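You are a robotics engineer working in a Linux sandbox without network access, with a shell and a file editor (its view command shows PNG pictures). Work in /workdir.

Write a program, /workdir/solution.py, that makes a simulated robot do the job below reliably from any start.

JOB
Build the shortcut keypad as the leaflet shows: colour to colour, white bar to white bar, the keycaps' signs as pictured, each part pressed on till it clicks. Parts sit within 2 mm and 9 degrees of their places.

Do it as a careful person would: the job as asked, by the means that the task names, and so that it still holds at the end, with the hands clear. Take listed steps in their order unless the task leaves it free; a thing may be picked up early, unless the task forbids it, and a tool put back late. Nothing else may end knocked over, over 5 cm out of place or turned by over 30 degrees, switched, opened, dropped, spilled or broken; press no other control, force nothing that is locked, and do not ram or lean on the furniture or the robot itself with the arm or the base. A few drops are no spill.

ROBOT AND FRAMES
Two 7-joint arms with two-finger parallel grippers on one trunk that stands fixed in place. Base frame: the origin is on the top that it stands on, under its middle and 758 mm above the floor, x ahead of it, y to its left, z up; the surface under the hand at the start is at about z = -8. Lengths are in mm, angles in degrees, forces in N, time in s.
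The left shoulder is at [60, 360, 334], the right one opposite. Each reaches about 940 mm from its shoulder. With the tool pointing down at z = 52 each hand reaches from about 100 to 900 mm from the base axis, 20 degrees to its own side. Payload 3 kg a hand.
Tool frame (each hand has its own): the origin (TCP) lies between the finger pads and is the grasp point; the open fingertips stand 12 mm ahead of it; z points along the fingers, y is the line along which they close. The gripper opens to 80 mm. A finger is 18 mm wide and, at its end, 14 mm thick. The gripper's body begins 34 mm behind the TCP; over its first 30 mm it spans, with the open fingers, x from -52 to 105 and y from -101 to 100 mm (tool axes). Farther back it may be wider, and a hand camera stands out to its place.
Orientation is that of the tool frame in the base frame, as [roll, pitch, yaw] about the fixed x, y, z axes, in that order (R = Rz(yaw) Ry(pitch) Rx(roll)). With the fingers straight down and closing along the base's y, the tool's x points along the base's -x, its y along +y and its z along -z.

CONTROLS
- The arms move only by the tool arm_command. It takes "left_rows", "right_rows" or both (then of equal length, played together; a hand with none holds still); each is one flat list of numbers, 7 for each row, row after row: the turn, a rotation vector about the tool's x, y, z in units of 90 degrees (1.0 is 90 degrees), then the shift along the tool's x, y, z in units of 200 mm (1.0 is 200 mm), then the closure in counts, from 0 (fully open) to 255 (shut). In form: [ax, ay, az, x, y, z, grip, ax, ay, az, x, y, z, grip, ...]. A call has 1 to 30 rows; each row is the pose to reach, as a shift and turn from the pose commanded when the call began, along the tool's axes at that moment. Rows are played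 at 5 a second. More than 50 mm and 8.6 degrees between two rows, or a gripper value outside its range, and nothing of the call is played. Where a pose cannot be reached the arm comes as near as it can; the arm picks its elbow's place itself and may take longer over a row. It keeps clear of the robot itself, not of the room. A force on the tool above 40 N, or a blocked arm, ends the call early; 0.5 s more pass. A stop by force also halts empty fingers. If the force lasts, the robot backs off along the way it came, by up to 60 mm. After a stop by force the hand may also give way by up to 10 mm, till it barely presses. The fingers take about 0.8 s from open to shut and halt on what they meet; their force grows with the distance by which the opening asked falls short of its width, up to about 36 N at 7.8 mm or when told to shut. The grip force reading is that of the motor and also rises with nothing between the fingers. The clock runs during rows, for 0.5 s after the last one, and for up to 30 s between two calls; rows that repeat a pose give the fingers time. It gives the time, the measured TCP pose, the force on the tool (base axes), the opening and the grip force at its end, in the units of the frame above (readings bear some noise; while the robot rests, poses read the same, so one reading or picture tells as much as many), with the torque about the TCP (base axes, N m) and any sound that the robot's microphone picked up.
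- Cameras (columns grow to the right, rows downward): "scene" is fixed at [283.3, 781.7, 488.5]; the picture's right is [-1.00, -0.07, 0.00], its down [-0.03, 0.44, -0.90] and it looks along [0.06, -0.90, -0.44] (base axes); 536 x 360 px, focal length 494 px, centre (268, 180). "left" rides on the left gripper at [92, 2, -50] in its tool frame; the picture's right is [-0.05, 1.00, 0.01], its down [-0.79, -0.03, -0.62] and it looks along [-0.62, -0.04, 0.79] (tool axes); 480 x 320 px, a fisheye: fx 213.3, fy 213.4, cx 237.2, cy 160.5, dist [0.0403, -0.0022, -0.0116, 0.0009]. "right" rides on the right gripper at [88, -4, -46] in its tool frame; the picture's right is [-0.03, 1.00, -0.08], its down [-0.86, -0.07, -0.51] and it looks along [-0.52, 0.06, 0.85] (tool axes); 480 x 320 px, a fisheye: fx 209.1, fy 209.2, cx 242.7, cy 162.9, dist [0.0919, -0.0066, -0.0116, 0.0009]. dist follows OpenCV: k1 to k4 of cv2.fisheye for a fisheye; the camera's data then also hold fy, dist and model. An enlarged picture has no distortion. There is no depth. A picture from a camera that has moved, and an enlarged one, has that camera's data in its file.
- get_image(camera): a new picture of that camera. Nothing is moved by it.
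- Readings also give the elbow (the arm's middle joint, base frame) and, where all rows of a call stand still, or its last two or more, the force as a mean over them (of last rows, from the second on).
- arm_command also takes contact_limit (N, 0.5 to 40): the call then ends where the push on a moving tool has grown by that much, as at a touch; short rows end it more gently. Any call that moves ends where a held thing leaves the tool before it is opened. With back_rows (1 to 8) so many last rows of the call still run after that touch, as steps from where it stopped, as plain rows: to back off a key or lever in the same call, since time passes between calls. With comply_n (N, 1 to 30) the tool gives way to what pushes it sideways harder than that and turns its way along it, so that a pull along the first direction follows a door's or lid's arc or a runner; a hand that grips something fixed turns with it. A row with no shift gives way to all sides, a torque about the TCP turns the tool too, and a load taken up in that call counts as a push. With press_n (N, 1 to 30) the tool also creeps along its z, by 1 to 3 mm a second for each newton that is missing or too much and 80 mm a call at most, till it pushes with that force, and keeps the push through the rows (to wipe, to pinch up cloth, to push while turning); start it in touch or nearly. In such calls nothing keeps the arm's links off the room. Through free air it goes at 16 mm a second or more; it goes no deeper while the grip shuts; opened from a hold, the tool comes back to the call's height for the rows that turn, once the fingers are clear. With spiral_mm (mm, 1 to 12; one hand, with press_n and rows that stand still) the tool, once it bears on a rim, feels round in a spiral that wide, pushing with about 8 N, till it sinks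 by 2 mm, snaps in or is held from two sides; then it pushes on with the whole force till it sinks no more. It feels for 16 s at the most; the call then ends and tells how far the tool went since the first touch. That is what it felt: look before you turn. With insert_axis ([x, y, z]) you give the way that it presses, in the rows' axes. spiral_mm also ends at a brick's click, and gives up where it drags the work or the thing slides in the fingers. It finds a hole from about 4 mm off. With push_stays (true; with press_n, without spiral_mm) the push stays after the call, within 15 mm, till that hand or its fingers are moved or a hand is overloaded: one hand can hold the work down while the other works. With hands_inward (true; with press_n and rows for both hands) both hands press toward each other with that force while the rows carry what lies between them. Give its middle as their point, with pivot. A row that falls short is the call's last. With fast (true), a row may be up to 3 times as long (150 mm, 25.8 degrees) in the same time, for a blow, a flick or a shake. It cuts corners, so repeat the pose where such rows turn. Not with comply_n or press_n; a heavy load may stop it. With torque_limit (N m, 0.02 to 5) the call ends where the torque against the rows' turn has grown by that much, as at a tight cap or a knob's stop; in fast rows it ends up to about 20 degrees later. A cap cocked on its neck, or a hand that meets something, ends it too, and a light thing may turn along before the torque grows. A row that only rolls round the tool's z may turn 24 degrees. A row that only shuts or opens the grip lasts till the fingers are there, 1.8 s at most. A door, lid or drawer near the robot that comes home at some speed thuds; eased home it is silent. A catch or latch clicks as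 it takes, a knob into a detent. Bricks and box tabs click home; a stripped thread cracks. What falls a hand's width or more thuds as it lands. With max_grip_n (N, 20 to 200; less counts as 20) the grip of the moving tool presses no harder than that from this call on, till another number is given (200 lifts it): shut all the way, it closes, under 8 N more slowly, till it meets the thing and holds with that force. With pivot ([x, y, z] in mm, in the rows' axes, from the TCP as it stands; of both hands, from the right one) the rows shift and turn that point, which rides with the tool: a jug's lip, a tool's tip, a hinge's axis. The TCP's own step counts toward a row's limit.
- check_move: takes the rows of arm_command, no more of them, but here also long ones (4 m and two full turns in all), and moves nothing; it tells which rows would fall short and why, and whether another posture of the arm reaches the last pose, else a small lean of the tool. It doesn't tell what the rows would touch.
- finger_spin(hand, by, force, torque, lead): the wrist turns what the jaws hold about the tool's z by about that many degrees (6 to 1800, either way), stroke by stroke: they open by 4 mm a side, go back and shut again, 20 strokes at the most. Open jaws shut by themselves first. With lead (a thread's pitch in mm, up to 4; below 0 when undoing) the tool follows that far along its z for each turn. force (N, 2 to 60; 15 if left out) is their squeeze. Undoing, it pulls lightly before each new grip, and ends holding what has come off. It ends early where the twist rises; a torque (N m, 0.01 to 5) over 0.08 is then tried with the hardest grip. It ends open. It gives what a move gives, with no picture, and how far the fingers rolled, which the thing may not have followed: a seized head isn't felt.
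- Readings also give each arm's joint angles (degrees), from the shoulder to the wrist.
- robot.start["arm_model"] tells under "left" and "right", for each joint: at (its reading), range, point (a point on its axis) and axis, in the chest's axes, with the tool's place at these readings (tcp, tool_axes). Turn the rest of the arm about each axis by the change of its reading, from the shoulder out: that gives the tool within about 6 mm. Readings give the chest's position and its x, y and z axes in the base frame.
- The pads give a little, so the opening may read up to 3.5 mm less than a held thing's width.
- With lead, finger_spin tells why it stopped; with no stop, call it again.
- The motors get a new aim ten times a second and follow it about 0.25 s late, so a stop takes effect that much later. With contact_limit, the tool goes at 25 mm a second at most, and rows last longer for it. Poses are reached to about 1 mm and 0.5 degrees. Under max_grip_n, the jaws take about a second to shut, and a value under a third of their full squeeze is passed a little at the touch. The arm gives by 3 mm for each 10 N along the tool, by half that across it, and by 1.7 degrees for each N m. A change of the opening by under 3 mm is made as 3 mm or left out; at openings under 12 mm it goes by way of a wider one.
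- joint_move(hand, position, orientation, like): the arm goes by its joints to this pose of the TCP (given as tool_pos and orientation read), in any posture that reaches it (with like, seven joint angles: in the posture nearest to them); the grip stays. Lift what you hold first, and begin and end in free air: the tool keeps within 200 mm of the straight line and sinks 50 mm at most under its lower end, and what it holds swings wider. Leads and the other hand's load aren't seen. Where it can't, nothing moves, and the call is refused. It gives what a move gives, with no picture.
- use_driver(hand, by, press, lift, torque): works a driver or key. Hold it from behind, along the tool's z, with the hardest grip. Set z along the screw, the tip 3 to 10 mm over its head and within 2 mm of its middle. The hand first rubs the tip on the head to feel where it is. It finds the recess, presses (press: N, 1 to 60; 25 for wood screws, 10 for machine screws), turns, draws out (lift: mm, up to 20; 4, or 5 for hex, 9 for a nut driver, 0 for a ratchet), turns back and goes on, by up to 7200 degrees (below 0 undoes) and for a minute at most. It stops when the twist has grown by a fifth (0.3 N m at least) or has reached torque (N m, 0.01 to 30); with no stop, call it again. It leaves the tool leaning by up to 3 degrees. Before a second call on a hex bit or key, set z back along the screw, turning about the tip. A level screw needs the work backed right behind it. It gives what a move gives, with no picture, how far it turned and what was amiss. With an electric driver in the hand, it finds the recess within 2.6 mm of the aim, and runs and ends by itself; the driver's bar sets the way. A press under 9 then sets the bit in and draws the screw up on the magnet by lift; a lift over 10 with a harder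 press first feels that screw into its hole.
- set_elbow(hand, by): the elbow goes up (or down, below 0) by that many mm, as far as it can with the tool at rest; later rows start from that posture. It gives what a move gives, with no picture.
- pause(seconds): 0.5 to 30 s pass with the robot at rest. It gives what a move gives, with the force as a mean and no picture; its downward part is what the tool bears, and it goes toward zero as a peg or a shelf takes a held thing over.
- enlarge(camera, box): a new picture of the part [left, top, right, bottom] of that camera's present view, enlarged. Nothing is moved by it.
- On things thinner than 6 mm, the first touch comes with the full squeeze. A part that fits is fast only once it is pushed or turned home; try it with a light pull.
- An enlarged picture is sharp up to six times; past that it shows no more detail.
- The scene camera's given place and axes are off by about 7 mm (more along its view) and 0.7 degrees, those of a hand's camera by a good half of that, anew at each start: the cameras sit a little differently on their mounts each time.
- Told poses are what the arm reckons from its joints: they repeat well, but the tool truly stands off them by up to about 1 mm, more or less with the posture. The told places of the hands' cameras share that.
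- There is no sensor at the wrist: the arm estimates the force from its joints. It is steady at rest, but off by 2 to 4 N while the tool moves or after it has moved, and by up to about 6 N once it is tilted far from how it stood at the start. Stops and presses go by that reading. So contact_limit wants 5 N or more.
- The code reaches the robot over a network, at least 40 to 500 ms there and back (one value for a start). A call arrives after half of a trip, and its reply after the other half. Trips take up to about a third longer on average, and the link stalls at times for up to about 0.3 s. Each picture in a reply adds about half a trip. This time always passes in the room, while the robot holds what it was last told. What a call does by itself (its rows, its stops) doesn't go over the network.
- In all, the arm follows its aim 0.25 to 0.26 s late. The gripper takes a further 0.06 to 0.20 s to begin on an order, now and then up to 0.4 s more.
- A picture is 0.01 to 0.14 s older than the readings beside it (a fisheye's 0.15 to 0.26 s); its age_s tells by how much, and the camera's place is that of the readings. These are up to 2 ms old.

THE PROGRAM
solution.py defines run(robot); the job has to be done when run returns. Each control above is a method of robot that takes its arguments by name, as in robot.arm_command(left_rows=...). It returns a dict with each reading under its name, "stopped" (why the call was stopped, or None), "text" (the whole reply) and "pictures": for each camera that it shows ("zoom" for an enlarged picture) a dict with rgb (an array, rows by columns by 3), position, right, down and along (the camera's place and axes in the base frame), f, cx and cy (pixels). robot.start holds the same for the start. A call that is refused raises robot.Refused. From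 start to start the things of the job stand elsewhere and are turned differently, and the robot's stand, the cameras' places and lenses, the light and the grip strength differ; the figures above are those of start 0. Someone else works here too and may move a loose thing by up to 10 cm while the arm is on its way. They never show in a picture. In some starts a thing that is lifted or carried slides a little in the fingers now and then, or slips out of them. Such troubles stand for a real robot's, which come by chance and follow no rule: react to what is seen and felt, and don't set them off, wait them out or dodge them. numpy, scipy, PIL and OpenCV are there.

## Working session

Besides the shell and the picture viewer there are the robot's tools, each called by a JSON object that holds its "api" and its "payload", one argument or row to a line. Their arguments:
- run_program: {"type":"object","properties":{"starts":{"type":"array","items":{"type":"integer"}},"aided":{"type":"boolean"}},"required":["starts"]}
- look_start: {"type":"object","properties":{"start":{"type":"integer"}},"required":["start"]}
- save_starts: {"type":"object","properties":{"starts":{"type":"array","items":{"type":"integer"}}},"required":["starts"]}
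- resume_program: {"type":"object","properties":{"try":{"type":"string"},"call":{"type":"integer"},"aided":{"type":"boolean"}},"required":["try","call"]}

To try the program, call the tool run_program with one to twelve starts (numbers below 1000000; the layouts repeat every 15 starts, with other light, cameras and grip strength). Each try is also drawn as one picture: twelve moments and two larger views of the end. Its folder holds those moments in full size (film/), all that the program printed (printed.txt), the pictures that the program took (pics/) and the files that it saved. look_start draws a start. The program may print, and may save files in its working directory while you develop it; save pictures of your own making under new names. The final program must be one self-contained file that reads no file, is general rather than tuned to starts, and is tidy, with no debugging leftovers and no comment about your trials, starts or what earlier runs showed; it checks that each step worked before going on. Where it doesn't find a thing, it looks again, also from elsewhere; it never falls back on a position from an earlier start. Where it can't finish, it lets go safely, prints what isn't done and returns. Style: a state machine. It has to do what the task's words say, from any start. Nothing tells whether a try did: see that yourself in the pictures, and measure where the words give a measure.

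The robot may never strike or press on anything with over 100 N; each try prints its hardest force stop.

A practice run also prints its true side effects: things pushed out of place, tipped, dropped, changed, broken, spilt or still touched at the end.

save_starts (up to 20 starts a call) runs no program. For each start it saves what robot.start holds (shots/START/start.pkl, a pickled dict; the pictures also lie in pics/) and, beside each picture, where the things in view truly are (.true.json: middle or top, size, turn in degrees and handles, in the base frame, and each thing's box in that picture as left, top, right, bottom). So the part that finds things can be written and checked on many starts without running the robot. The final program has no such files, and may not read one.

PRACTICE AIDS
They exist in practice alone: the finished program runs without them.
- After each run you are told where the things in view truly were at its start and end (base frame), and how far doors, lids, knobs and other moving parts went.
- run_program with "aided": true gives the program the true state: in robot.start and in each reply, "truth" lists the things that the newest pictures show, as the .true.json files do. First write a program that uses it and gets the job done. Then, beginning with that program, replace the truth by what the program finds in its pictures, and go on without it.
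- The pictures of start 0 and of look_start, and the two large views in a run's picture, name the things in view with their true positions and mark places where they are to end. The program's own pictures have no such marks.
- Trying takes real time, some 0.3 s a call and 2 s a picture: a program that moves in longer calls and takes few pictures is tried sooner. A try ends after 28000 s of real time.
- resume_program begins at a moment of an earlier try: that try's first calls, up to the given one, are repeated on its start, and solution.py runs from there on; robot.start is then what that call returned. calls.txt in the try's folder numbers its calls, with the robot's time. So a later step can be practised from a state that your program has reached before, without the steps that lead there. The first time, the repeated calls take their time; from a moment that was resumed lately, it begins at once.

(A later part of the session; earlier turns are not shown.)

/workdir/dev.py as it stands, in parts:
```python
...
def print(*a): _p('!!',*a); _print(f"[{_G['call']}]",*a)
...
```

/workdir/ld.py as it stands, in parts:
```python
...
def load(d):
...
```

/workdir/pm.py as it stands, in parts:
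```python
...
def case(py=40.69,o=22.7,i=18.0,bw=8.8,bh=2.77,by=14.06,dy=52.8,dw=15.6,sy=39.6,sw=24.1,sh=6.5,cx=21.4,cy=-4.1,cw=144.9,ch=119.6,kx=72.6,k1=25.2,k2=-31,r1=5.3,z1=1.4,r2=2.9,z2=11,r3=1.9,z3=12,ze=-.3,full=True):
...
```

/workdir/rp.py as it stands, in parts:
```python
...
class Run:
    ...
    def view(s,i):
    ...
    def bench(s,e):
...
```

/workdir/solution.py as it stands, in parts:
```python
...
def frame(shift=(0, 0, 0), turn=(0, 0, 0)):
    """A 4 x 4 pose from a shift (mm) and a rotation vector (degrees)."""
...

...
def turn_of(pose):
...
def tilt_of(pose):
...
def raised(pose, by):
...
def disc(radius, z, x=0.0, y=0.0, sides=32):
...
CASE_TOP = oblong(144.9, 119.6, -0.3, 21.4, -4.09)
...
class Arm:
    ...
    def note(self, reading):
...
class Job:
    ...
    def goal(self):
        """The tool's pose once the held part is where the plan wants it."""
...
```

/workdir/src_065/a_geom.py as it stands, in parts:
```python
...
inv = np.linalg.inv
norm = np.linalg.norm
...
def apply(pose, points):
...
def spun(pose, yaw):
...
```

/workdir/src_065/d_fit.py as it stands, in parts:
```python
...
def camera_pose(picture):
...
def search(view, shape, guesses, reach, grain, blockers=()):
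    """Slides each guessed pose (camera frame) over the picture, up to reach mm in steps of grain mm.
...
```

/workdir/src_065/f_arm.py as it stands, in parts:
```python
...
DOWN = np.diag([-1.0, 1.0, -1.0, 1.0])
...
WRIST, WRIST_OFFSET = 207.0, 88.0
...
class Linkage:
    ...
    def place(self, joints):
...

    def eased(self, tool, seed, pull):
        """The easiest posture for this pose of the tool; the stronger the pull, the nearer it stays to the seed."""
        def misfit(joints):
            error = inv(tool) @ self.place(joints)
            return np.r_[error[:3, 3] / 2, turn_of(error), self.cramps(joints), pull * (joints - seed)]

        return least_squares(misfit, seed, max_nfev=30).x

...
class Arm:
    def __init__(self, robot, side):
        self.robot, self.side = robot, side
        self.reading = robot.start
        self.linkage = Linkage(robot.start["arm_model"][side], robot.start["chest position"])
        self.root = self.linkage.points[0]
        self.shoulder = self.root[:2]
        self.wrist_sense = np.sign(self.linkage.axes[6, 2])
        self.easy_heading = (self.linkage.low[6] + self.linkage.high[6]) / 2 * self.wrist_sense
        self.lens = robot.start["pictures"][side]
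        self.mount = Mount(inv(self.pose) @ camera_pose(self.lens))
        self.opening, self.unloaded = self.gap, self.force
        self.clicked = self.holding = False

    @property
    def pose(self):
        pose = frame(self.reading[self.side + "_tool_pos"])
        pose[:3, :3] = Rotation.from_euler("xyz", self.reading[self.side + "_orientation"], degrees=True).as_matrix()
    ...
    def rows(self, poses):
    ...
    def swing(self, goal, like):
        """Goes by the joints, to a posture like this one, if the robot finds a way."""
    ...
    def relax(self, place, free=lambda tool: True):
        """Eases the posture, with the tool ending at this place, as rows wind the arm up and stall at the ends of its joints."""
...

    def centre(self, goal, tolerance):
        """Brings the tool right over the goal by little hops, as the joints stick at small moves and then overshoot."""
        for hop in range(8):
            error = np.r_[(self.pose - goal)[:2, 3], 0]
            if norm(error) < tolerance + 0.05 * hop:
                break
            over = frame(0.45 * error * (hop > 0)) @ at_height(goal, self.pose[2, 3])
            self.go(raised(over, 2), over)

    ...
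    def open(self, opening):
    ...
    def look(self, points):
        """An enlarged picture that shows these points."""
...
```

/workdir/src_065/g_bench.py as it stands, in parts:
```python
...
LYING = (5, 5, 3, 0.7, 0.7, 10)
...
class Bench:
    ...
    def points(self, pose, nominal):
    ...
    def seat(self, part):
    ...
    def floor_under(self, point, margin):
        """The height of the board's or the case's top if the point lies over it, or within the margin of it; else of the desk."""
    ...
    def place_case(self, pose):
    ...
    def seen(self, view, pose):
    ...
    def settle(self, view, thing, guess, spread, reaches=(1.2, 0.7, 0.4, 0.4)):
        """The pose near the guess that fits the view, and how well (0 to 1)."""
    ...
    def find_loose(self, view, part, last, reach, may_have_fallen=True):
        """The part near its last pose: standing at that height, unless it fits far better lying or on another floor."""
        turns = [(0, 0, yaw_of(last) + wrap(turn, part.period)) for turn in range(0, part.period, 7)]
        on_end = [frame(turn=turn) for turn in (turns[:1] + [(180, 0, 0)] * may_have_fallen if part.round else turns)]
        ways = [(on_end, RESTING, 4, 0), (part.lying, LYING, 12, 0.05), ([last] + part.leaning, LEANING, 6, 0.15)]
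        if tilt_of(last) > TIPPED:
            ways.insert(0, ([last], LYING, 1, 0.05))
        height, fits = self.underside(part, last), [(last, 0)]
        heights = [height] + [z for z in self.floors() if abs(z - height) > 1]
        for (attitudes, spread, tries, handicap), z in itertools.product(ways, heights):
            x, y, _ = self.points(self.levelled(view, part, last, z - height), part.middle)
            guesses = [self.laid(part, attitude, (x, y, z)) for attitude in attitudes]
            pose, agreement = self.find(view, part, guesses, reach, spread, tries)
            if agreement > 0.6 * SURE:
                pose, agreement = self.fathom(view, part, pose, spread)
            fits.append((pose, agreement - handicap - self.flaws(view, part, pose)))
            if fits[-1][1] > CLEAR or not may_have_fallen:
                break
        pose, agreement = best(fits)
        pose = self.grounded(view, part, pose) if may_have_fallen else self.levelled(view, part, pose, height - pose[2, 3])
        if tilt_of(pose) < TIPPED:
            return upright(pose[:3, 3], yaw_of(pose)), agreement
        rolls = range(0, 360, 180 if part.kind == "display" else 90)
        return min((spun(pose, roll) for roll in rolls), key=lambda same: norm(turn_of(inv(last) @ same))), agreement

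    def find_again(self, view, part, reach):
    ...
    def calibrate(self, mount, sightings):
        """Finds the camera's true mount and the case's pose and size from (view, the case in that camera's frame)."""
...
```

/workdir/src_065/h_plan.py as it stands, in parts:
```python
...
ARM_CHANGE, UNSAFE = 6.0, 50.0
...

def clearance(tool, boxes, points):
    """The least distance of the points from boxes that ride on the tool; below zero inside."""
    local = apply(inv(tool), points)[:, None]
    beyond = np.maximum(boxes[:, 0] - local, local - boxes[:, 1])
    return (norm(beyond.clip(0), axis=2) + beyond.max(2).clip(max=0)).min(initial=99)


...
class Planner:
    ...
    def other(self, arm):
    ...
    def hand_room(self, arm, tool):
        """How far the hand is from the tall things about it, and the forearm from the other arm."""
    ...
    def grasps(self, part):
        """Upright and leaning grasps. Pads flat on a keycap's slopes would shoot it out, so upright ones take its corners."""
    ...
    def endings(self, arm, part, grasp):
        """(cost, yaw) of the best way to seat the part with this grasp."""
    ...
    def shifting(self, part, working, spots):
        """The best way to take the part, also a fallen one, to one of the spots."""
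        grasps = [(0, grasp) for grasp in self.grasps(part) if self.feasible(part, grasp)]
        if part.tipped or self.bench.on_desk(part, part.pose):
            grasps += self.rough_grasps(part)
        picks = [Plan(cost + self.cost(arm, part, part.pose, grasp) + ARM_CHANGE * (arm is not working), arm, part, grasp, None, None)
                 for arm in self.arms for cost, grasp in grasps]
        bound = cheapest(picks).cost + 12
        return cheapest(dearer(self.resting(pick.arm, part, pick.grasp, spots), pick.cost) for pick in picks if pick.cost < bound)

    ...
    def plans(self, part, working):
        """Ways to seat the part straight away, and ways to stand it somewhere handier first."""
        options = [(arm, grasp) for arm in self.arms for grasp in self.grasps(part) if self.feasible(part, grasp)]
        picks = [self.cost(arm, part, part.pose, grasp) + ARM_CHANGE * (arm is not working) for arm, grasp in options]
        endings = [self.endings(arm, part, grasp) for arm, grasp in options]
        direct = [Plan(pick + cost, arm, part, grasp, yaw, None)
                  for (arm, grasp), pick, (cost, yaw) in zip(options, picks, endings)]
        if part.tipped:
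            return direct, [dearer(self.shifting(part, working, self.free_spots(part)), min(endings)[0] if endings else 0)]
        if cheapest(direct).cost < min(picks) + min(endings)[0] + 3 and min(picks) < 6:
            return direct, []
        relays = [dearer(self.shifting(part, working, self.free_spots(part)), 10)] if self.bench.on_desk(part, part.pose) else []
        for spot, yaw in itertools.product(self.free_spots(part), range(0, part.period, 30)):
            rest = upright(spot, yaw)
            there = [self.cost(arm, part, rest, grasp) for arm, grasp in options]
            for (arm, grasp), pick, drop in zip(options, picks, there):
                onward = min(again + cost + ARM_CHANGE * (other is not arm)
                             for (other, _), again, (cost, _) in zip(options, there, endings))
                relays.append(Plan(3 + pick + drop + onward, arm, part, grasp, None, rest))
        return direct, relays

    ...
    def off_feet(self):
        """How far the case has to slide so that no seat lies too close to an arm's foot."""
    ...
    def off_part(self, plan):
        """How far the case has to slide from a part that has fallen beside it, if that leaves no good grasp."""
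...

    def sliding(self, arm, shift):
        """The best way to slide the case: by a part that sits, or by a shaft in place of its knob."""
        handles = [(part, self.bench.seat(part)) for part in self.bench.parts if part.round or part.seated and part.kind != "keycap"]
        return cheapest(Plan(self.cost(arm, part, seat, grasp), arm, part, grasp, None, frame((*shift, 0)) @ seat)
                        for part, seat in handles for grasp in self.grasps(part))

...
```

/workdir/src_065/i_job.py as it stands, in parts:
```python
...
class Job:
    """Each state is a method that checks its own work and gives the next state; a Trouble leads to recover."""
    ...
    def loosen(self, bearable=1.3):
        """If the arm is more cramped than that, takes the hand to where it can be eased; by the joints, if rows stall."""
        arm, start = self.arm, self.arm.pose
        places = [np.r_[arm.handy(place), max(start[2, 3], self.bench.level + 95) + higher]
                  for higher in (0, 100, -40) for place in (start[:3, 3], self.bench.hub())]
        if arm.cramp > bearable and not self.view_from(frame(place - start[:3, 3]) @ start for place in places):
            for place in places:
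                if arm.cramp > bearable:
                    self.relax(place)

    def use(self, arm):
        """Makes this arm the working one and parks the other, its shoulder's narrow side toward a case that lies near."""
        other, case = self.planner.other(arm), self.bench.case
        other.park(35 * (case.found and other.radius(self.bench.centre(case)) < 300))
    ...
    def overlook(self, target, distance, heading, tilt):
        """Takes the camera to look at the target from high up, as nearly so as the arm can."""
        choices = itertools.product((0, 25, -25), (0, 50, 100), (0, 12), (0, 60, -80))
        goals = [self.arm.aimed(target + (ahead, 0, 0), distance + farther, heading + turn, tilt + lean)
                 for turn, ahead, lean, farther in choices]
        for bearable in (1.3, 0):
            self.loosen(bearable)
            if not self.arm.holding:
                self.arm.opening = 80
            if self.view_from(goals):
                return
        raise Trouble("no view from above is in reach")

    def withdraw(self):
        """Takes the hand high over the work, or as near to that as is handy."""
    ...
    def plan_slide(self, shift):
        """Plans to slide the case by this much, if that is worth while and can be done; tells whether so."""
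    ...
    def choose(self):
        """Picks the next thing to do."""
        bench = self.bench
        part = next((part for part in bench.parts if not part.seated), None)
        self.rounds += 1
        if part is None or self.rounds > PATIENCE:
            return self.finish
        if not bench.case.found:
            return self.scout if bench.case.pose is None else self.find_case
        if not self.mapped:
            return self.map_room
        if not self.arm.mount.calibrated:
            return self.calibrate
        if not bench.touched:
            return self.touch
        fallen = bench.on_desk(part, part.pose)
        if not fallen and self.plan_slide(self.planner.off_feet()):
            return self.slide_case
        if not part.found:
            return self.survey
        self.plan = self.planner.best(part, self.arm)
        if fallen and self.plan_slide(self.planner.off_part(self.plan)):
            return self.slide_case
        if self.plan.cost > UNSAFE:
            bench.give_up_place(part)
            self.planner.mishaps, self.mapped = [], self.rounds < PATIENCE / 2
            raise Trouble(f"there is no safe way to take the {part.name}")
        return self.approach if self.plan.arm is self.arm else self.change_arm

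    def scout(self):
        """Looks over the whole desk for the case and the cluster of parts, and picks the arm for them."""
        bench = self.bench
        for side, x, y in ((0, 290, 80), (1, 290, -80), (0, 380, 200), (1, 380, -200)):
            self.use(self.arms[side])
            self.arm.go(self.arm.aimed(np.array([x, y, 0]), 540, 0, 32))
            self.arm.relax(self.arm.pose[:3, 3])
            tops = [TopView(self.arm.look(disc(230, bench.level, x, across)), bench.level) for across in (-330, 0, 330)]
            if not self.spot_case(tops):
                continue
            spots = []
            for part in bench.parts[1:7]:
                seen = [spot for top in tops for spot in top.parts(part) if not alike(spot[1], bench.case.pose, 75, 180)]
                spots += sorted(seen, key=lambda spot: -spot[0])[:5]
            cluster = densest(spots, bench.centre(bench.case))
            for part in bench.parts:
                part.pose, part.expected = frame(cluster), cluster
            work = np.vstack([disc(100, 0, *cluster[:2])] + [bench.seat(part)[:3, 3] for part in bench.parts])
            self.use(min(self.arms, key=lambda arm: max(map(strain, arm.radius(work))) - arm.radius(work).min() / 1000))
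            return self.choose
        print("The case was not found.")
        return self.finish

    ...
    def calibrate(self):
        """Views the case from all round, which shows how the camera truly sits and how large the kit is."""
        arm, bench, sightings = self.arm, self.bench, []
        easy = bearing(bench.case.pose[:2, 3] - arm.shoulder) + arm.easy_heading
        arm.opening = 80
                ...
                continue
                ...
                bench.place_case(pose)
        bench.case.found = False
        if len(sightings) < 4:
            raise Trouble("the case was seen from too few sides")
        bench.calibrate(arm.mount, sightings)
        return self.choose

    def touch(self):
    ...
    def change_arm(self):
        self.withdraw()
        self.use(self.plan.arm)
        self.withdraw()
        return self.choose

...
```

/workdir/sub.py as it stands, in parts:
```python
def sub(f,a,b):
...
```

```bash
cd /workdir && cat > t61.py <<'E'
exec(open('ld.py').read())
r=Run('066_start182')
for e in r.log:
    if 33<=e['view']<=41 and e['name']=='display':
        b,t=r.bench(e); v=r.view(e['view'])
        print(e['view'],round(e['q'],2),[round(b.settle(v,t,spun(e['pose'],k),LYING,(.5,.4))[1],2) for k in (0,180)])
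def slack(tool,root):
    x,y,z=apply(inv(tool),root)+(0,0,WRIST)
    return min(norm((x,y,z*(2.2 if z<0 else 1.5)))-280,660-np.hypot(np.hypot(x,y)-WRIST_OFFSET,z))
for d in sorted(glob.glob('runs/065*')+glob.glob('runs/059_start1[78][0479]')):
    r=Run(d[5:]); out=[]
    for i in sorted({e['view'] for e in r.log if e['state']=='calibrate'}):
        v=r.V[i]; tool=camera_pose(v['pic'])@inv(v['told'])
        out.append('%d/%d'%(slack(tool,(60,360,334)),slack(tool,(60,-360,334))))
    print(d[5:],' '.join(out))
E
python t61.py
```

```text
33 0.72 [np.float64(0.35), np.float64(0.77)]
34 0.74 [np.float64(0.39), np.float64(0.84)]
35 0.79 [np.float64(0.42), np.float64(0.85)]
36 0.84 [np.float64(0.45), np.float64(0.89)]
37 0.85 [np.float64(0.4), np.float64(0.9)]
38 0.75 [np.float64(0.8), np.float64(0.8)]
39 0.75 [np.float64(0.46), np.float64(0.8)]
40 0.72 [np.float64(0.45), np.float64(0.77)]
41 0.94 [np.float64(0.46), np.float64(0.99)]
059_start174 -92/112 -61/139 -98/-19 -79/97 -75/105 -75/76
059_start177 -85/90 -40/67 -53/-43 -75/37 -83/84 -79/88 -79/87
059_start179 48/198 3/212 112/159 78/215 0/228 -18/216 -8/201 3/228 -87/132 -24/213 -4/225 -26/213
059_start180 45/183 -12/184 -3/203 78/260 29/207 16/221 -32/204 8/184 -66/80 -9/158 4/194 -11/161
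065_start184 76/199 40/191 162/121 136/184 57/207 34/199
065_start185 -34/158 -21/135 -77/29 -49/129 -11/169 0/133
065_start186 113/205 66/213 152/217 141/245 88/225 70/217 168/212 123/208 207/151 202/196 140/199 124/166
065_start187 104/224 47/235 124/195 119/226 65/219 50/185
065_start188 143/232 106/236 175/222 165/255 101/219 68/214
065_start189 -98/123 -62/147 -69/98 -71/99 -72/105 -78/69
065_start190 80/196 37/215 124/180 97/230 24/235 0/209
065_start191 -4/184 47/157 -23/42 28/124 19/160 3/134
065_start192 -82/76 -36/63 -44/60 -49/63 -51/72 -47/42
065_start193 113/176 47/196 149/222 136/243 75/212 67/232
065_start196 221/36 161/53 234/207 244/74 183/53 185/60
065_start198 111/41 151/-12 210/123 212/5 83/-12 148/-5 104/-98 86/-32 146/-21 152/-70
```

```bash
cd /workdir && cat > t62.py <<'E'
import re,glob,sys
for d in sorted(sum((glob.glob('runs/'+a+'*') for a in sys.argv[1:]),[])):
    st='';rows=[]
    for l in open(d+'/log.txt'):
        if l.startswith('=='): st=' '.join(l.split()[1:4:2])
        m=re.search(r'(\[[-\d ]+\]) E\[ *(-?\d+) +(-?\d+) +(-?\d+)',l)
        if m: x,y,z=map(int,m.groups()[1:]); out=max(abs(y)-360,60-x-40); rows.append((out,st,x,y,z))
    rows.sort(reverse=True); seen=[]; o=[]
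    for r in rows:
        if r[1] not in seen and len(o)<3 and r[0]>150: seen.append(r[1]); o.append(r[1:])
    print(d[5:],o)
E
python t62.py 065 066
```

```text
065_start184 []
065_start185 []
065_start186 []
065_start187 []
065_start188 []
065_start189 []
065_start190 [('calibrate 32', -159, 340, 575)]
065_start191 []
065_start192 []
065_start193 []
065_start196 []
065_start198 [('calibrate 33', -186, -183, 455)]
066_start182 []
066_start184 []
066_start185 [('set_down 385', -139, -164, 504)]
066_start186 []
066_start187 []
066_start188 []
066_start189 []
066_start190 [('calibrate 32', -182, 331, 551)]
066_start191 [('calibrate 990', -264, 334, 303), ('calibrate 946', -264, 333, 303), ('calibrate 903', -264, 331, 303)]
066_start192 []
066_start193 [('set_down 892', -185, -186, 463)]
066_start196 []
```

```bash
cd /workdir && cat > e.py <<'E'
from sub import *
f='src/g_bench.py'
sub(f,'''        rolls = range(0, 360, 180 if part.kind == "display" else 90)
        return min((spun(pose, roll) for roll in rolls), key=lambda same: norm(turn_of(inv(last) @ same))), agreement
''','''        return self.steadied(view, part, pose, last), agreement

    def steadied(self, view, part, pose, last):
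        """Of the poses with the same outline, the one nearest to the last, unless the part's marks speak for another."""
        twins = [spun(pose, roll) for roll in range(0, 360, 180 if part.kind == "display" else 90)]
        return max(twins, key=lambda twin: self.settle(view, part, twin, LYING, (0.5, 0.4))[1] - norm(turn_of(inv(last) @ twin)) / 1500)
''')
f='src/f_arm.py'
sub(f,'''    def eased(self, tool, seed, pull):
        """The easiest posture for this pose of the tool; the stronger the pull, the nearer it stays to the seed."""''',
'''    def eased(self, tool, seed, pull, rigour=1.0):
        """The easiest posture for this pose of the tool; the stronger the pull, the nearer it stays to the seed,
        and the less the rigour, the more the tool may turn."""''')
sub(f,'error[:3, 3] / 2, turn_of(error),','error[:3, 3] / 2, rigour * turn_of(error),')
sub(f,'''    def centre(self, goal, tolerance):''','''    def heave(self, by):
        """Rises by the joints and lets the tool turn as it has to, which works even with the wrist at its ends."""
        start = self.linkage.place(self.joints)
        like = self.linkage.eased(raised(start, by), self.joints, 0.15, 0.02)
        self.swing(self.pose @ inv(start) @ self.linkage.place(like), like)

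    def centre(self, goal, tolerance):''')
sub(f,'''        self.clicked = self.holding = False

    @property
    def pose''','''        self.clicked = self.holding = False
        self.misses = 0

    @property
    def pose''')
f='src/h_plan.py'
sub(f,'''def clearance(tool''','''def change_cost(arm, working):
    """What it costs to work with this arm next; more if its calibration has failed."""
    return ARM_CHANGE * (1 + arm.misses) * (arm is not working)


def clearance(tool''')
sub(f,'''grasp) + ARM_CHANGE * (arm is not working), arm''','''grasp) + change_cost(arm, working), arm''')
sub(f,'''grasp) + ARM_CHANGE * (arm is not working) for''','''grasp) + change_cost(arm, working) for''')
sub(f,'''ARM_CHANGE * (other is not arm)''','''change_cost(other, arm)''')
sub(f,'''    def sliding(self''','''    def into_the_open(self, part, working):
        """How far the case has to slide if the hand has no room at the part's seat."""
        bench, start, options = self.bench, self.bench.case.pose, []
        for shift in np.vstack([np.zeros(3)] + [disc(radius, 0, sides=12) for radius in (25, 50)]):
            bench.place_case(frame(shift) @ start)
            cost = min(self.endings(arm, part, grasp)[0] + change_cost(arm, working) for arm in self.arms for grasp in self.grasps(part))
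            meets_board = any(bench.floor_under(corner, 0) > bench.level for corner in bench.points(bench.case.pose, CASE_TOP))
            options.append((cost + norm(self.off_feet()) + shift.any() * (8 + norm(shift) / 20 + 20 * meets_board), shift[:2]))
            if options[0][0] < 12:
                break
        bench.place_case(start)
        return min(options, key=lambda option: option[0])[1]

    def sliding(self''')
f='src/i_job.py'
sub(f,'''                if arm.cramp > bearable:
                    self.relax(place)
''','''                if arm.cramp > bearable:
                    self.relax(place)
            if arm.cramp > 2.5 and arm.pose[2, 3] < self.bench.level + 250 and self.planner.hand_room(arm, raised(arm.pose, 100)) > 0:
                arm.heave(100)
                self.relax()
''')
sub(f,'''        if fallen and self.plan_slide(self.planner.off_part(self.plan)):''',
'''        if self.plan_slide(self.planner.off_part(self.plan) if fallen else self.planner.into_the_open(part, self.arm)):''')
sub(f,'''        arm, bench, sightings = self.arm, self.bench, []
        easy =''','''        arm, bench, sightings, reached = self.arm, self.bench, [], 0
        easy =''')
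sub(f,'''        arm.opening = 80
        for turn, tilt''','''        arm.opening, arm.misses = 80, arm.misses + 1
        for turn, tilt''')
sub(f,'''                continue
            view = arm.look(bench.points(bench.case.pose, 1.2''','''                continue
            reached += 1
            view = arm.look(bench.points(bench.case.pose, 1.2''')
sub(f,'''        bench.case.found = False
        if len(sightings) < 4:''','''        if reached < 4 and arm.misses > 1:
            return self.change_arm
        bench.case.found = False
        if len(sightings) < 4:''')
sub(f,'''        bench.calibrate(arm.mount, sightings)
''','''        bench.calibrate(arm.mount, sightings)
        arm.misses = 0
''')
sub(f,'''        self.use(self.plan.arm)
''','''        self.use(self.planner.other(self.arm))
''')
E
python e.py && cat > x13.py <<'E'
PATIENCE=16
def run(robot):
    j=Job(robot); a=j.arm=j.arms[0]; j.bench.level=14; j.bench.case.pose=frame((248,107,14))
    for p in j.bench.parts: p.pose=frame((270,-95,18))
    j.arms[1].reading=robot.start
    print(a.joints,a.cramp,a.pose[:3,3])
    for b in (1.3,0.6):
        j.loosen(b); print(a.joints,a.cramp,a.pose[:3,3],tilt_of(a.pose@DOWN))
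    j.withdraw(); print(a.joints,a.cramp,a.pose[:3,3])
E
cat src/[a-z]_*.py x13.py > solution.py && python -c "import solution" && sed -n 350,356p runs/066_start190/calls.txt | cut -c1-120
```

```text
350 488.6 s check_move
351 488.7 s check_move
352 488.9 s check_move
353 489.9 s arm_command
354 507.0 s check_move
355 507.3 s check_move
356 507.4 s check_move
```

{"api": "resume_program", "payload": {
  "try": "066_start190",
  "call": 353,
  "aided": true
}}

```text
start 190: the program crashed; ended at 490 s after 0 calls; force stops 0; side effects: none; picture: runs/067_start190/film.png
truly, at the start (base frame, mm): keypad case middle [248.0, 107.0, 10.0], turned -1.0 degrees; red key switch middle [340.0, -54.0, 24.0], turned 53.0 degrees; red keycap middle [206.0, -82.0, 23.0], turned -54.0 degrees; green key switch middle [271.0, -91.0, 24.0], turned 126.0 degrees; green keycap middle [234.0, 5.0, 23.0], turned -122.0 degrees; yellow key switch middle [326.0, -148.0, 24.0], turned -100.0 degrees; yellow keycap middle [283.0, -57.0, 23.0], turned 98.0 degrees; blue key switch middle [203.0, -120.0, 24.0], turned -163.0 degrees; blue keycap middle [241.0, -149.0, 23.0], turned -41.0 degrees; orange key switch middle [347.0, -23.0, 24.0], turned -109.0 degrees; orange keycap middle [230.0, -51.0, 23.0], turned 88.0 degrees; purple key switch middle [296.0, 5.0, 24.0], turned -132.0 degrees; purple keycap middle [324.0, -90.0, 23.0], turned 172.0 degrees; volume knob middle [181.0, -172.0, 25.0], turned -25.0 degrees; volume knob middle [236.0, -184.0, 25.0], turned -33.0 degrees; display middle [307.0, -189.0, 24.0], turned 79.0 degrees
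truly, at the end (base frame, mm): keypad case middle [248.0, 108.0, 10.0], turned -1.0 degrees; red key switch middle [196.0, 113.0, 16.0], turned -1.0 degrees; red keycap middle [206.0, -82.0, 23.0], turned -54.0 degrees; green key switch middle [227.0, 112.0, 16.0], turned -1.0 degrees; green keycap middle [234.0, 5.0, 23.0], turned -122.0 degrees; yellow key switch middle [258.0, 111.0, 16.0], turned -2.0 degrees; blue key switch middle [203.0, -120.0, 24.0], turned -163.0 degrees; blue keycap middle [241.0, -149.0, 23.0], turned -41.0 degrees; orange key switch middle [347.0, -23.0, 24.0], turned -109.0 degrees; purple keycap middle [324.0, -90.0, 23.0], turned 172.0 degrees; volume knob middle [181.0, -172.0, 25.0], turned -25.0 degrees; volume knob middle [236.0, -184.0, 25.0], turned -33.0 degrees; display middle [228.0, 151.0, 15.0], turned -2.0 degrees; keypad parts board middle [270.0, -95.0, 8.0], turned -101.0 degrees; keypad leaflet middle [541.0, 24.0, 117.0], turned -87.0 degrees; pencil middle [539.0, -231.0, 71.0], turned 140.0 degrees
Traceback (most recent call last):
  File "solution.py", line 2079, in run
    j=Job(robot); a=j.arm=j.arms[0]; j.bench.level=14; j.bench.case.pose=frame((248,107,14))
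  File "solution.py", line 1533, in __init__
    self.arms = [Arm(robot, side) for side in ("left", "right")]
                 ~~~^^^^^^^^^^^^^
  File "solution.py", line 733, in __init__
    self.lens = robot.start["pictures"][side]
                ~~~~~~~~~~~~~~~~~~~~~~~^^^^^^
KeyError: 'left'
```

```bash
cd /workdir && grep -n -i -B1 -A8 "pictures'\]\|pictures\"\]" dev.py | head -40; grep -l "resum\|pictures" x*.py; cat x10.py | head -20 | cut -c1-200
```

```text
x10.py
x4.py
x5.py
def run(robot):
    st=dict(robot.start); st.update({k:v for k,v in robot.pause(seconds=.5).items() if k!='pictures'}); st.setdefault('arm_model',{'left': {'at': [17.16, 0.82, 4.94, 116.57, -0.09, 62.62, 22.17], 'ran
    j=Job(_Spy(robot)); b=j.bench; b.level=11.7; b.place_case(upright((251,163,11.7),-106.7))
    for p in b.parts: p.pose=frame((190,-90,15))
    a=j.arm; print(a.joints,a.cramp)
    j.loosen(); print(a.joints,a.cramp,a.pose[:3,3])
    for k in range(2):
        j.move(tool_pose((250.5,163.5,48.4),-106.6)); print(a.joints,a.cramp)
        j.move(tool_pose((150,-73,48.4),-108+90*k)); print(a.joints,a.cramp)
```

```bash
cd /workdir && python - <<'E'
l=open('x10.py').read().split('\n')[1]
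print(len(l), l[-260:])
s=open('x13.py').read().replace('def run(robot):\n','def run(robot):\n'+l+'\n').replace("    j.arms[1].reading=robot.start\n","")
open('x13.py','w').write(s)
E
cat src/[a-z]_*.py x13.py > solution.py && python -c "import solution"
```

```text
1675 alse, False, False, False, False], 'tcp': [439.3, -346.9, -61.2], 'tool_axes': [[-1.0, -0.0014, -0.0004], [-0.0014, 1.0, -0.0001], [0.0004, -0.0001, -1.0]]}}); st['pictures']={c:robot.get_image(camera=c)['pictures'][c] for c in('left','right')}; robot.start=st
```

{"api": "resume_program", "payload": {
  "try": "066_start190",
  "call": 353,
  "aided": true
}}

```text
start 190: the program crashed; ended at 521 s after 143 calls; force stops 0; side effects: none; picture: runs/068_start190/film.png
truly, at the start (base frame, mm): keypad case middle [248.0, 107.0, 10.0], turned -1.0 degrees; red key switch middle [340.0, -54.0, 24.0], turned 53.0 degrees; red keycap middle [206.0, -82.0, 23.0], turned -54.0 degrees; green key switch middle [271.0, -91.0, 24.0], turned 126.0 degrees; green keycap middle [234.0, 5.0, 23.0], turned -122.0 degrees; yellow key switch middle [326.0, -148.0, 24.0], turned -100.0 degrees; yellow keycap middle [283.0, -57.0, 23.0], turned 98.0 degrees; blue key switch middle [203.0, -120.0, 24.0], turned -163.0 degrees; blue keycap middle [241.0, -149.0, 23.0], turned -41.0 degrees; orange key switch middle [347.0, -23.0, 24.0], turned -109.0 degrees; orange keycap middle [230.0, -51.0, 23.0], turned 88.0 degrees; purple key switch middle [296.0, 5.0, 24.0], turned -132.0 degrees; purple keycap middle [324.0, -90.0, 23.0], turned 172.0 degrees; volume knob middle [181.0, -172.0, 25.0], turned -25.0 degrees; volume knob middle [236.0, -184.0, 25.0], turned -33.0 degrees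; display middle [307.0, -189.0, 24.0], turned 79.0 degrees
truly, at the end (base frame, mm): keypad case middle [248.0, 108.0, 10.0], turned -1.0 degrees; red key switch middle [196.0, 113.0, 16.0], turned -1.0 degrees; red keycap middle [206.0, -82.0, 23.0], turned -54.0 degrees; green key switch middle [227.0, 112.0, 16.0], turned -1.0 degrees; green keycap middle [234.0, 5.0, 23.0], turned -122.0 degrees; yellow key switch middle [258.0, 111.0, 16.0], turned -2.0 degrees; yellow keycap middle [283.0, -57.0, 23.0], turned 98.0 degrees; blue key switch middle [203.0, -120.0, 24.0], turned -163.0 degrees; blue keycap middle [241.0, -149.0, 23.0], turned -41.0 degrees; orange key switch middle [347.0, -23.0, 24.0], turned -109.0 degrees; orange keycap middle [230.0, -51.0, 23.0], turned 88.0 degrees; purple key switch middle [267.0, -21.0, 25.0], turned 136.0 degrees; purple keycap middle [324.0, -90.0, 23.0], turned 172.0 degrees; volume knob middle [181.0, -172.0, 25.0], turned -25.0 degrees; volume knob middle [236.0, -184.0, 25.0], turned -33.0 degrees; display middle [228.0, 151.0, 15.0], turned -2.0 degrees
[  75.3   33.7  -18.1  115.5 -162.   -33.     0.6] 6.271876660829782 [263.7 -18.2  68.8]
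[  75.3   33.7  -18.1  115.5 -162.   -33.     0.7] 6.271876660829782 [263.7 -18.2  68.8] 0.5099017024400777
[  75.3   33.7  -18.1  115.5 -162.   -33.     0.6] 6.271876660829782 [263.7 -18.2  68.8] 0.5099017024400777
Traceback (most recent call last):
  File "solution.py", line 2085, in run
    j.withdraw(); print(a.joints,a.cramp,a.pose[:3,3])
    ~~~~~~~~~~^^
  File "solution.py", line 1622, in withdraw
    self.overlook(np.r_[self.arm.handy(self.bench.hub()), self.bench.level], 380, 0, 28)
    ~~~~~~~~~~~~~^^^^^^^^^^^^^^^^^^^^^^^^^^^^^^^^^^^^^^^^^^^^^^^^^^^^^^^^^^^^^^^^^^^^^^^
  File "solution.py", line 1618, in overlook
    raise Trouble("no view from above is in reach")
<run_path>.Trouble: no view from above is in reach
```

```bash
cd /workdir && grep -v check_move runs/068_start190/calls.txt | tail -12; python - <<'E'
s=open('x13.py').read().split('\n')
s='\n'.join(s[:5])+'''
    np.set_printoptions(precision=1,suppress=True)
    def sw(goal,like):
        print('like',like,'goal',goal[:3,3],tilt_of(goal@DOWN))
        angles = Rotation.from_matrix(goal[:3, :3]).as_euler("xyz", degrees=True)
        try:
            a.note(robot.joint_move(hand='left', position=goal[:3, 3].tolist(), orientation=angles.tolist(), like=like.tolist())); print(' ->',a.joints,a.reading['stopped'])
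        except robot.Refused as e: print(' refused',str(e)[:300])
    a.swing=sw
    a.heave(100)
    for d in ((0,-15,0,8,0,0,0),(0,-15,0,8,6,6,0),(0,-10,0,15,10,25,0)):
        if a.pose[2,3]<100:
            like=a.joints+d; sw(a.pose@inv(a.linkage.place(a.joints))@a.linkage.place(like),like)
    j.relax(); print(a.joints,a.cramp,a.pose[:3,3])
'''
open('x14.py','w').write(s)
E
cat src/[a-z]_*.py x14.py > solution.py && python -c "import solution"
```

```text
353 489.9 s arm_command
354 491.1 s pause
355 491.2 s get_image
356 491.4 s get_image
363 494.4 s arm_command
364 495.4 s joint_move
371 497.7 s arm_command
372 498.7 s joint_move
379 500.9 s arm_command
380 501.9 s joint_move
441 512.3 s arm_command
442 513.4 s joint_move
```

{"api": "resume_program", "payload": {
  "try": "066_start190",
  "call": 353,
  "aided": true
}}

```text
start 190: the program ran to its end; ended at 499 s after 5 calls; force stops 0; side effects: none; picture: runs/069_start190/film.png
truly, at the start (base frame, mm): keypad case middle [248.0, 107.0, 10.0], turned -1.0 degrees; red key switch middle [340.0, -54.0, 24.0], turned 53.0 degrees; red keycap middle [206.0, -82.0, 23.0], turned -54.0 degrees; green key switch middle [271.0, -91.0, 24.0], turned 126.0 degrees; green keycap middle [234.0, 5.0, 23.0], turned -122.0 degrees; yellow key switch middle [326.0, -148.0, 24.0], turned -100.0 degrees; yellow keycap middle [283.0, -57.0, 23.0], turned 98.0 degrees; blue key switch middle [203.0, -120.0, 24.0], turned -163.0 degrees; blue keycap middle [241.0, -149.0, 23.0], turned -41.0 degrees; orange key switch middle [347.0, -23.0, 24.0], turned -109.0 degrees; orange keycap middle [230.0, -51.0, 23.0], turned 88.0 degrees; purple key switch middle [296.0, 5.0, 24.0], turned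 -132.0 degrees; purple keycap middle [324.0, -90.0, 23.0], turned 172.0 degrees; volume knob middle [181.0, -172.0, 25.0], turned -25.0 degrees; volume knob middle [236.0, -184.0, 25.0], turned -33.0 degrees; display middle [307.0, -189.0, 24.0], turned 79.0 degrees
truly, at the end (base frame, mm): keypad case middle [248.0, 108.0, 10.0], turned -1.0 degrees; red keycap middle [206.0, -82.0, 23.0], turned -54.0 degrees; green key switch middle [227.0, 112.0, 16.0], turned -1.0 degrees; green keycap middle [234.0, 5.0, 23.0], turned -122.0 degrees; yellow key switch middle [258.0, 111.0, 16.0], turned -2.0 degrees; yellow keycap middle [283.0, -57.0, 23.0], turned 98.0 degrees; blue key switch middle [203.0, -120.0, 24.0], turned -163.0 degrees; blue keycap middle [241.0, -149.0, 23.0], turned -41.0 degrees; orange key switch middle [347.0, -23.0, 24.0], turned -109.0 degrees; orange keycap middle [230.0, -51.0, 23.0], turned 88.0 degrees; purple key switch middle [267.0, -21.0, 25.0], turned 136.0 degrees; purple keycap middle [324.0, -90.0, 23.0], turned 172.0 degrees; volume knob middle [181.0, -172.0, 25.0], turned -25.0 degrees; volume knob middle [236.0, -184.0, 25.0], turned -33.0 degrees; display middle [228.0, 151.0, 15.0], turned -2.0 degrees; keypad parts board middle [270.0, -95.0, 8.0], turned -101.0 degrees
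like [  73.6   12.   -20.6  129.3 -154.3  -26.1    0.4] goal [263.8 -18.5 168.4] 16.977394140223048
 -> [  72.    11.8  -18.7  129.2 -155.4  -26.     1.3] None
like [  64.4   -5.4   -0.   159.8   23.5    9.9 -170.2] goal [264.2 -18.3 168.4] 16.98529272733294
 -> [  69.    -5.4   -4.9  160.    21.8    9.7 -169.1] None
[  69.    -5.4   -4.9  160.    21.8    9.7 -169.1] 0.07370130324680009 [263.8 -18.  167.8]
```

```bash
cd /workdir && ls && cat mk.sh && wc -l src/*.py && cat x13.py && cat x14.py
```

```text
__pycache__
ba.py
br.sh
cal13.npy
cal13.pkl
dev.py
e.py
exp1.py
exp2.py
hues.pkl
k1.py
ld.py
lg.sh
lib0.py
log.txt
m1.py
m2.py
meas.py
meas_case.py
mk.sh
mont.py
off.py
pics
pm.py
rect.py
rp.py
runs
shots
sm.sh
solution.py
solution_040.py
src
src_023
src_031
src_036
src_041
src_043
src_045
src_047
src_048
src_049
src_050
src_052
src_056
src_058
src_065
start0
strays.pkl
sub.py
survey.py
t1.py
t10.py
t11.py
t12.py
t13.py
t14.py
t15.py
t16.py
t17.py
t18.py
t19.py
t2.py
t20.py
t21.py
t22.py
t23.py
t24.py
t25.py
t26.py
t27.py
t28.py
t29.py
t3.py
t30.py
t31.py
t32.py
t33.py
t34.py
t35.py
t36.py
t37.py
t38.py
t39.py
t4.py
t40.py
t41.py
t42.py
t43.py
t44.py
t45.py
t46.py
t47.py
t48.py
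t49.py
t5.py
t50.py
t51.py
t52.py
t53.py
t54.py
t55.py
t56.py
t57.py
t58.py
t59.py
t6.py
t60.py
t61.py
t62.py
t63.py
t64.py
t65.py
t66.py
t67.py
t68.py
t69.py
t7.py
t70.py
t71.py
t72.py
t73.py
t74.py
t8.py
t9.py
tab.py
v
views13.pkl
x1.py
x10.py
x11.py
x12.py
x13.py
x14.py
x2.py
x3.py
x4.py
x5.py
x6.py
x7.py
x8.py
x9.py
#!/bin/sh
cd /workdir; if [ "$1" = final ]; then cat src/[a-z]_*.py > solution.py; else cat src/[a-z]_*.py dev.py $1 > solution.py; fi; python -m py_compile solution.py && wc -l solution.py
    84 src/a_geom.py
    92 src/b_shape.py
   135 src/c_kit.py
   227 src/d_fit.py
   115 src/e_spot.py
   295 src/f_arm.py
   287 src/g_bench.py
   280 src/h_plan.py
   561 src/i_job.py
  2076 total
PATIENCE=16
def run(robot):
    st=dict(robot.start); st.update({k:v for k,v in robot.pause(seconds=.5).items() if k!='pictures'}); st.setdefault('arm_model',{'left': {'at': [17.16, 0.82, 4.94, 116.57, -0.09, 62.62, 22.17], 'range': [[-164.0, 164.0], [-99.0, 99.0], [-164.0, 164.0], [6.0, 174.0], [-164.0, 164.0], [-33.0, 179.0], [-209.0, 119.0]], 'point': [[60.0, 360.0, 0.0], [60.0, 360.0, 0.0], [64.3, 358.7, 316.0], [140.7, 327.6, 314.8], [491.8, 184.9, 211.5], [491.8, 184.9, 211.5], [573.3, 151.8, 104.5]], 'axis': [[0.0, 0.0, -1.0], [0.2951, 0.9555, 0.0], [-0.0136, 0.0042, -0.9999], [0.3763, 0.9265, -0.0012], [-0.8225, 0.3346, 0.4598], [0.377, 0.9262, 0.0002], [-0.0001, -0.0002, 1.0]], 'slides': [False, False, False, False, False, False, False], 'tcp': [573.3, 151.8, 4.5], 'tool_axes': [[-1.0, -0.0005, -0.0001], [-0.0005, 1.0, 0.0002], [0.0001, 0.0002, -1.0]]}, 'right': {'at': [-0.39, -25.25, 2.39, 153.85, 1.3, 51.36, 0.88], 'range': [[-164.0, 164.0], [-99.0, 99.0], [-164.0, 164.0], [6.0, 174.0], [-164.0, 164.0], [-33.0, 179.0], [-209.0, 119.0]], 'point': [[60.0, -360.0,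 0.0], [60.0, -360.0, 0.0], [-74.8, -359.1, 285.8], [-0.2, -356.2, 321.0], [351.2, -348.4, 145.8], [351.2, -348.4, 145.8], [439.2, -346.9, 38.8]], 'axis': [[0.0, 0.0, 1.0], [0.0068, 1.0, 0.0], [-0.4265, 0.0029, 0.9045], [-0.0309, 0.9994, -0.0178], [0.7812, 0.0131, -0.6241], [-0.0168, 0.9999, -0.0001], [0.0004, -0.0001, -1.0]], 'slides': [False, False, False, False, False, False, False], 'tcp': [439.3, -346.9, -61.2], 'tool_axes': [[-1.0, -0.0014, -0.0004], [-0.0014, 1.0, -0.0001], [0.0004, -0.0001, -1.0]]}}); st['pictures']={c:robot.get_image(camera=c)['pictures'][c] for c in('left','right')}; robot.start=st
    j=Job(robot); a=j.arm=j.arms[0]; j.bench.level=14; j.bench.case.pose=frame((248,107,14))
    for p in j.bench.parts: p.pose=frame((270,-95,18))
    print(a.joints,a.cramp,a.pose[:3,3])
    for b in (1.3,0.6):
        j.loosen(b); print(a.joints,a.cramp,a.pose[:3,3],tilt_of(a.pose@DOWN))
    j.withdraw(); print(a.joints,a.cramp,a.pose[:3,3])
PATIENCE=16
def run(robot):
    st=dict(robot.start); st.update({k:v for k,v in robot.pause(seconds=.5).items() if k!='pictures'}); st.setdefault('arm_model',{'left': {'at': [17.16, 0.82, 4.94, 116.57, -0.09, 62.62, 22.17], 'range': [[-164.0, 164.0], [-99.0, 99.0], [-164.0, 164.0], [6.0, 174.0], [-164.0, 164.0], [-33.0, 179.0], [-209.0, 119.0]], 'point': [[60.0, 360.0, 0.0], [60.0, 360.0, 0.0], [64.3, 358.7, 316.0], [140.7, 327.6, 314.8], [491.8, 184.9, 211.5], [491.8, 184.9, 211.5], [573.3, 151.8, 104.5]], 'axis': [[0.0, 0.0, -1.0], [0.2951, 0.9555, 0.0], [-0.0136, 0.0042, -0.9999], [0.3763, 0.9265, -0.0012], [-0.8225, 0.3346, 0.4598], [0.377, 0.9262, 0.0002], [-0.0001, -0.0002, 1.0]], 'slides': [False, False, False, False, False, False, False], 'tcp': [573.3, 151.8, 4.5], 'tool_axes': [[-1.0, -0.0005, -0.0001], [-0.0005, 1.0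, 0.0002], [0.0001, 0.0002, -1.0]]}, 'right': {'at': [-0.39, -25.25, 2.39, 153.85, 1.3, 51.36, 0.88], 'range': [[-164.0, 164.0], [-99.0, 99.0], [-164.0, 164.0], [6.0, 174.0], [-164.0, 164.0], [-33.0, 179.0], [-209.0, 119.0]], 'point': [[60.0, -360.0, 0.0], [60.0, -360.0, 0.0], [-74.8, -359.1, 285.8], [-0.2, -356.2, 321.0], [351.2, -348.4, 145.8], [351.2, -348.4, 145.8], [439.2, -346.9, 38.8]], 'axis': [[0.0, 0.0, 1.0], [0.0068, 1.0, 0.0], [-0.4265, 0.0029, 0.9045], [-0.0309, 0.9994, -0.0178], [0.7812, 0.0131, -0.6241], [-0.0168, 0.9999, -0.0001], [0.0004, -0.0001, -1.0]], 'slides': [False, False, False, False, False, False, False], 'tcp': [439.3, -346.9, -61.2], 'tool_axes': [[-1.0, -0.0014, -0.0004], [-0.0014, 1.0, -0.0001], [0.0004, -0.0001, -1.0]]}}); st['pictures']={c:robot.get_image(camera=c)['pictures'][c] for c in('left','right')}; robot.start=st
    j=Job(robot); a=j.arm=j.arms[0]; j.bench.level=14; j.bench.case.pose=frame((248,107,14))
    for p in j.bench.parts: p.pose=frame((270,-95,18))
    np.set_printoptions(precision=1,suppress=True)
    def sw(goal,like):
        print('like',like,'goal',goal[:3,3],tilt_of(goal@DOWN))
        angles = Rotation.from_matrix(goal[:3, :3]).as_euler("xyz", degrees=True)
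        try:
            a.note(robot.joint_move(hand='left', position=goal[:3, 3].tolist(), orientation=angles.tolist(), like=like.tolist())); print(' ->',a.joints,a.reading['stopped'])
        except robot.Refused as e: print(' refused',str(e)[:300])
    a.swing=sw
    a.heave(100)
    for d in ((0,-15,0,8,0,0,0),(0,-15,0,8,6,6,0),(0,-10,0,15,10,25,0)):
        if a.pose[2,3]<100:
            like=a.joints+d; sw(a.pose@inv(a.linkage.place(a.joints))@a.linkage.place(like),like)
    j.relax(); print(a.joints,a.cramp,a.pose[:3,3])
```

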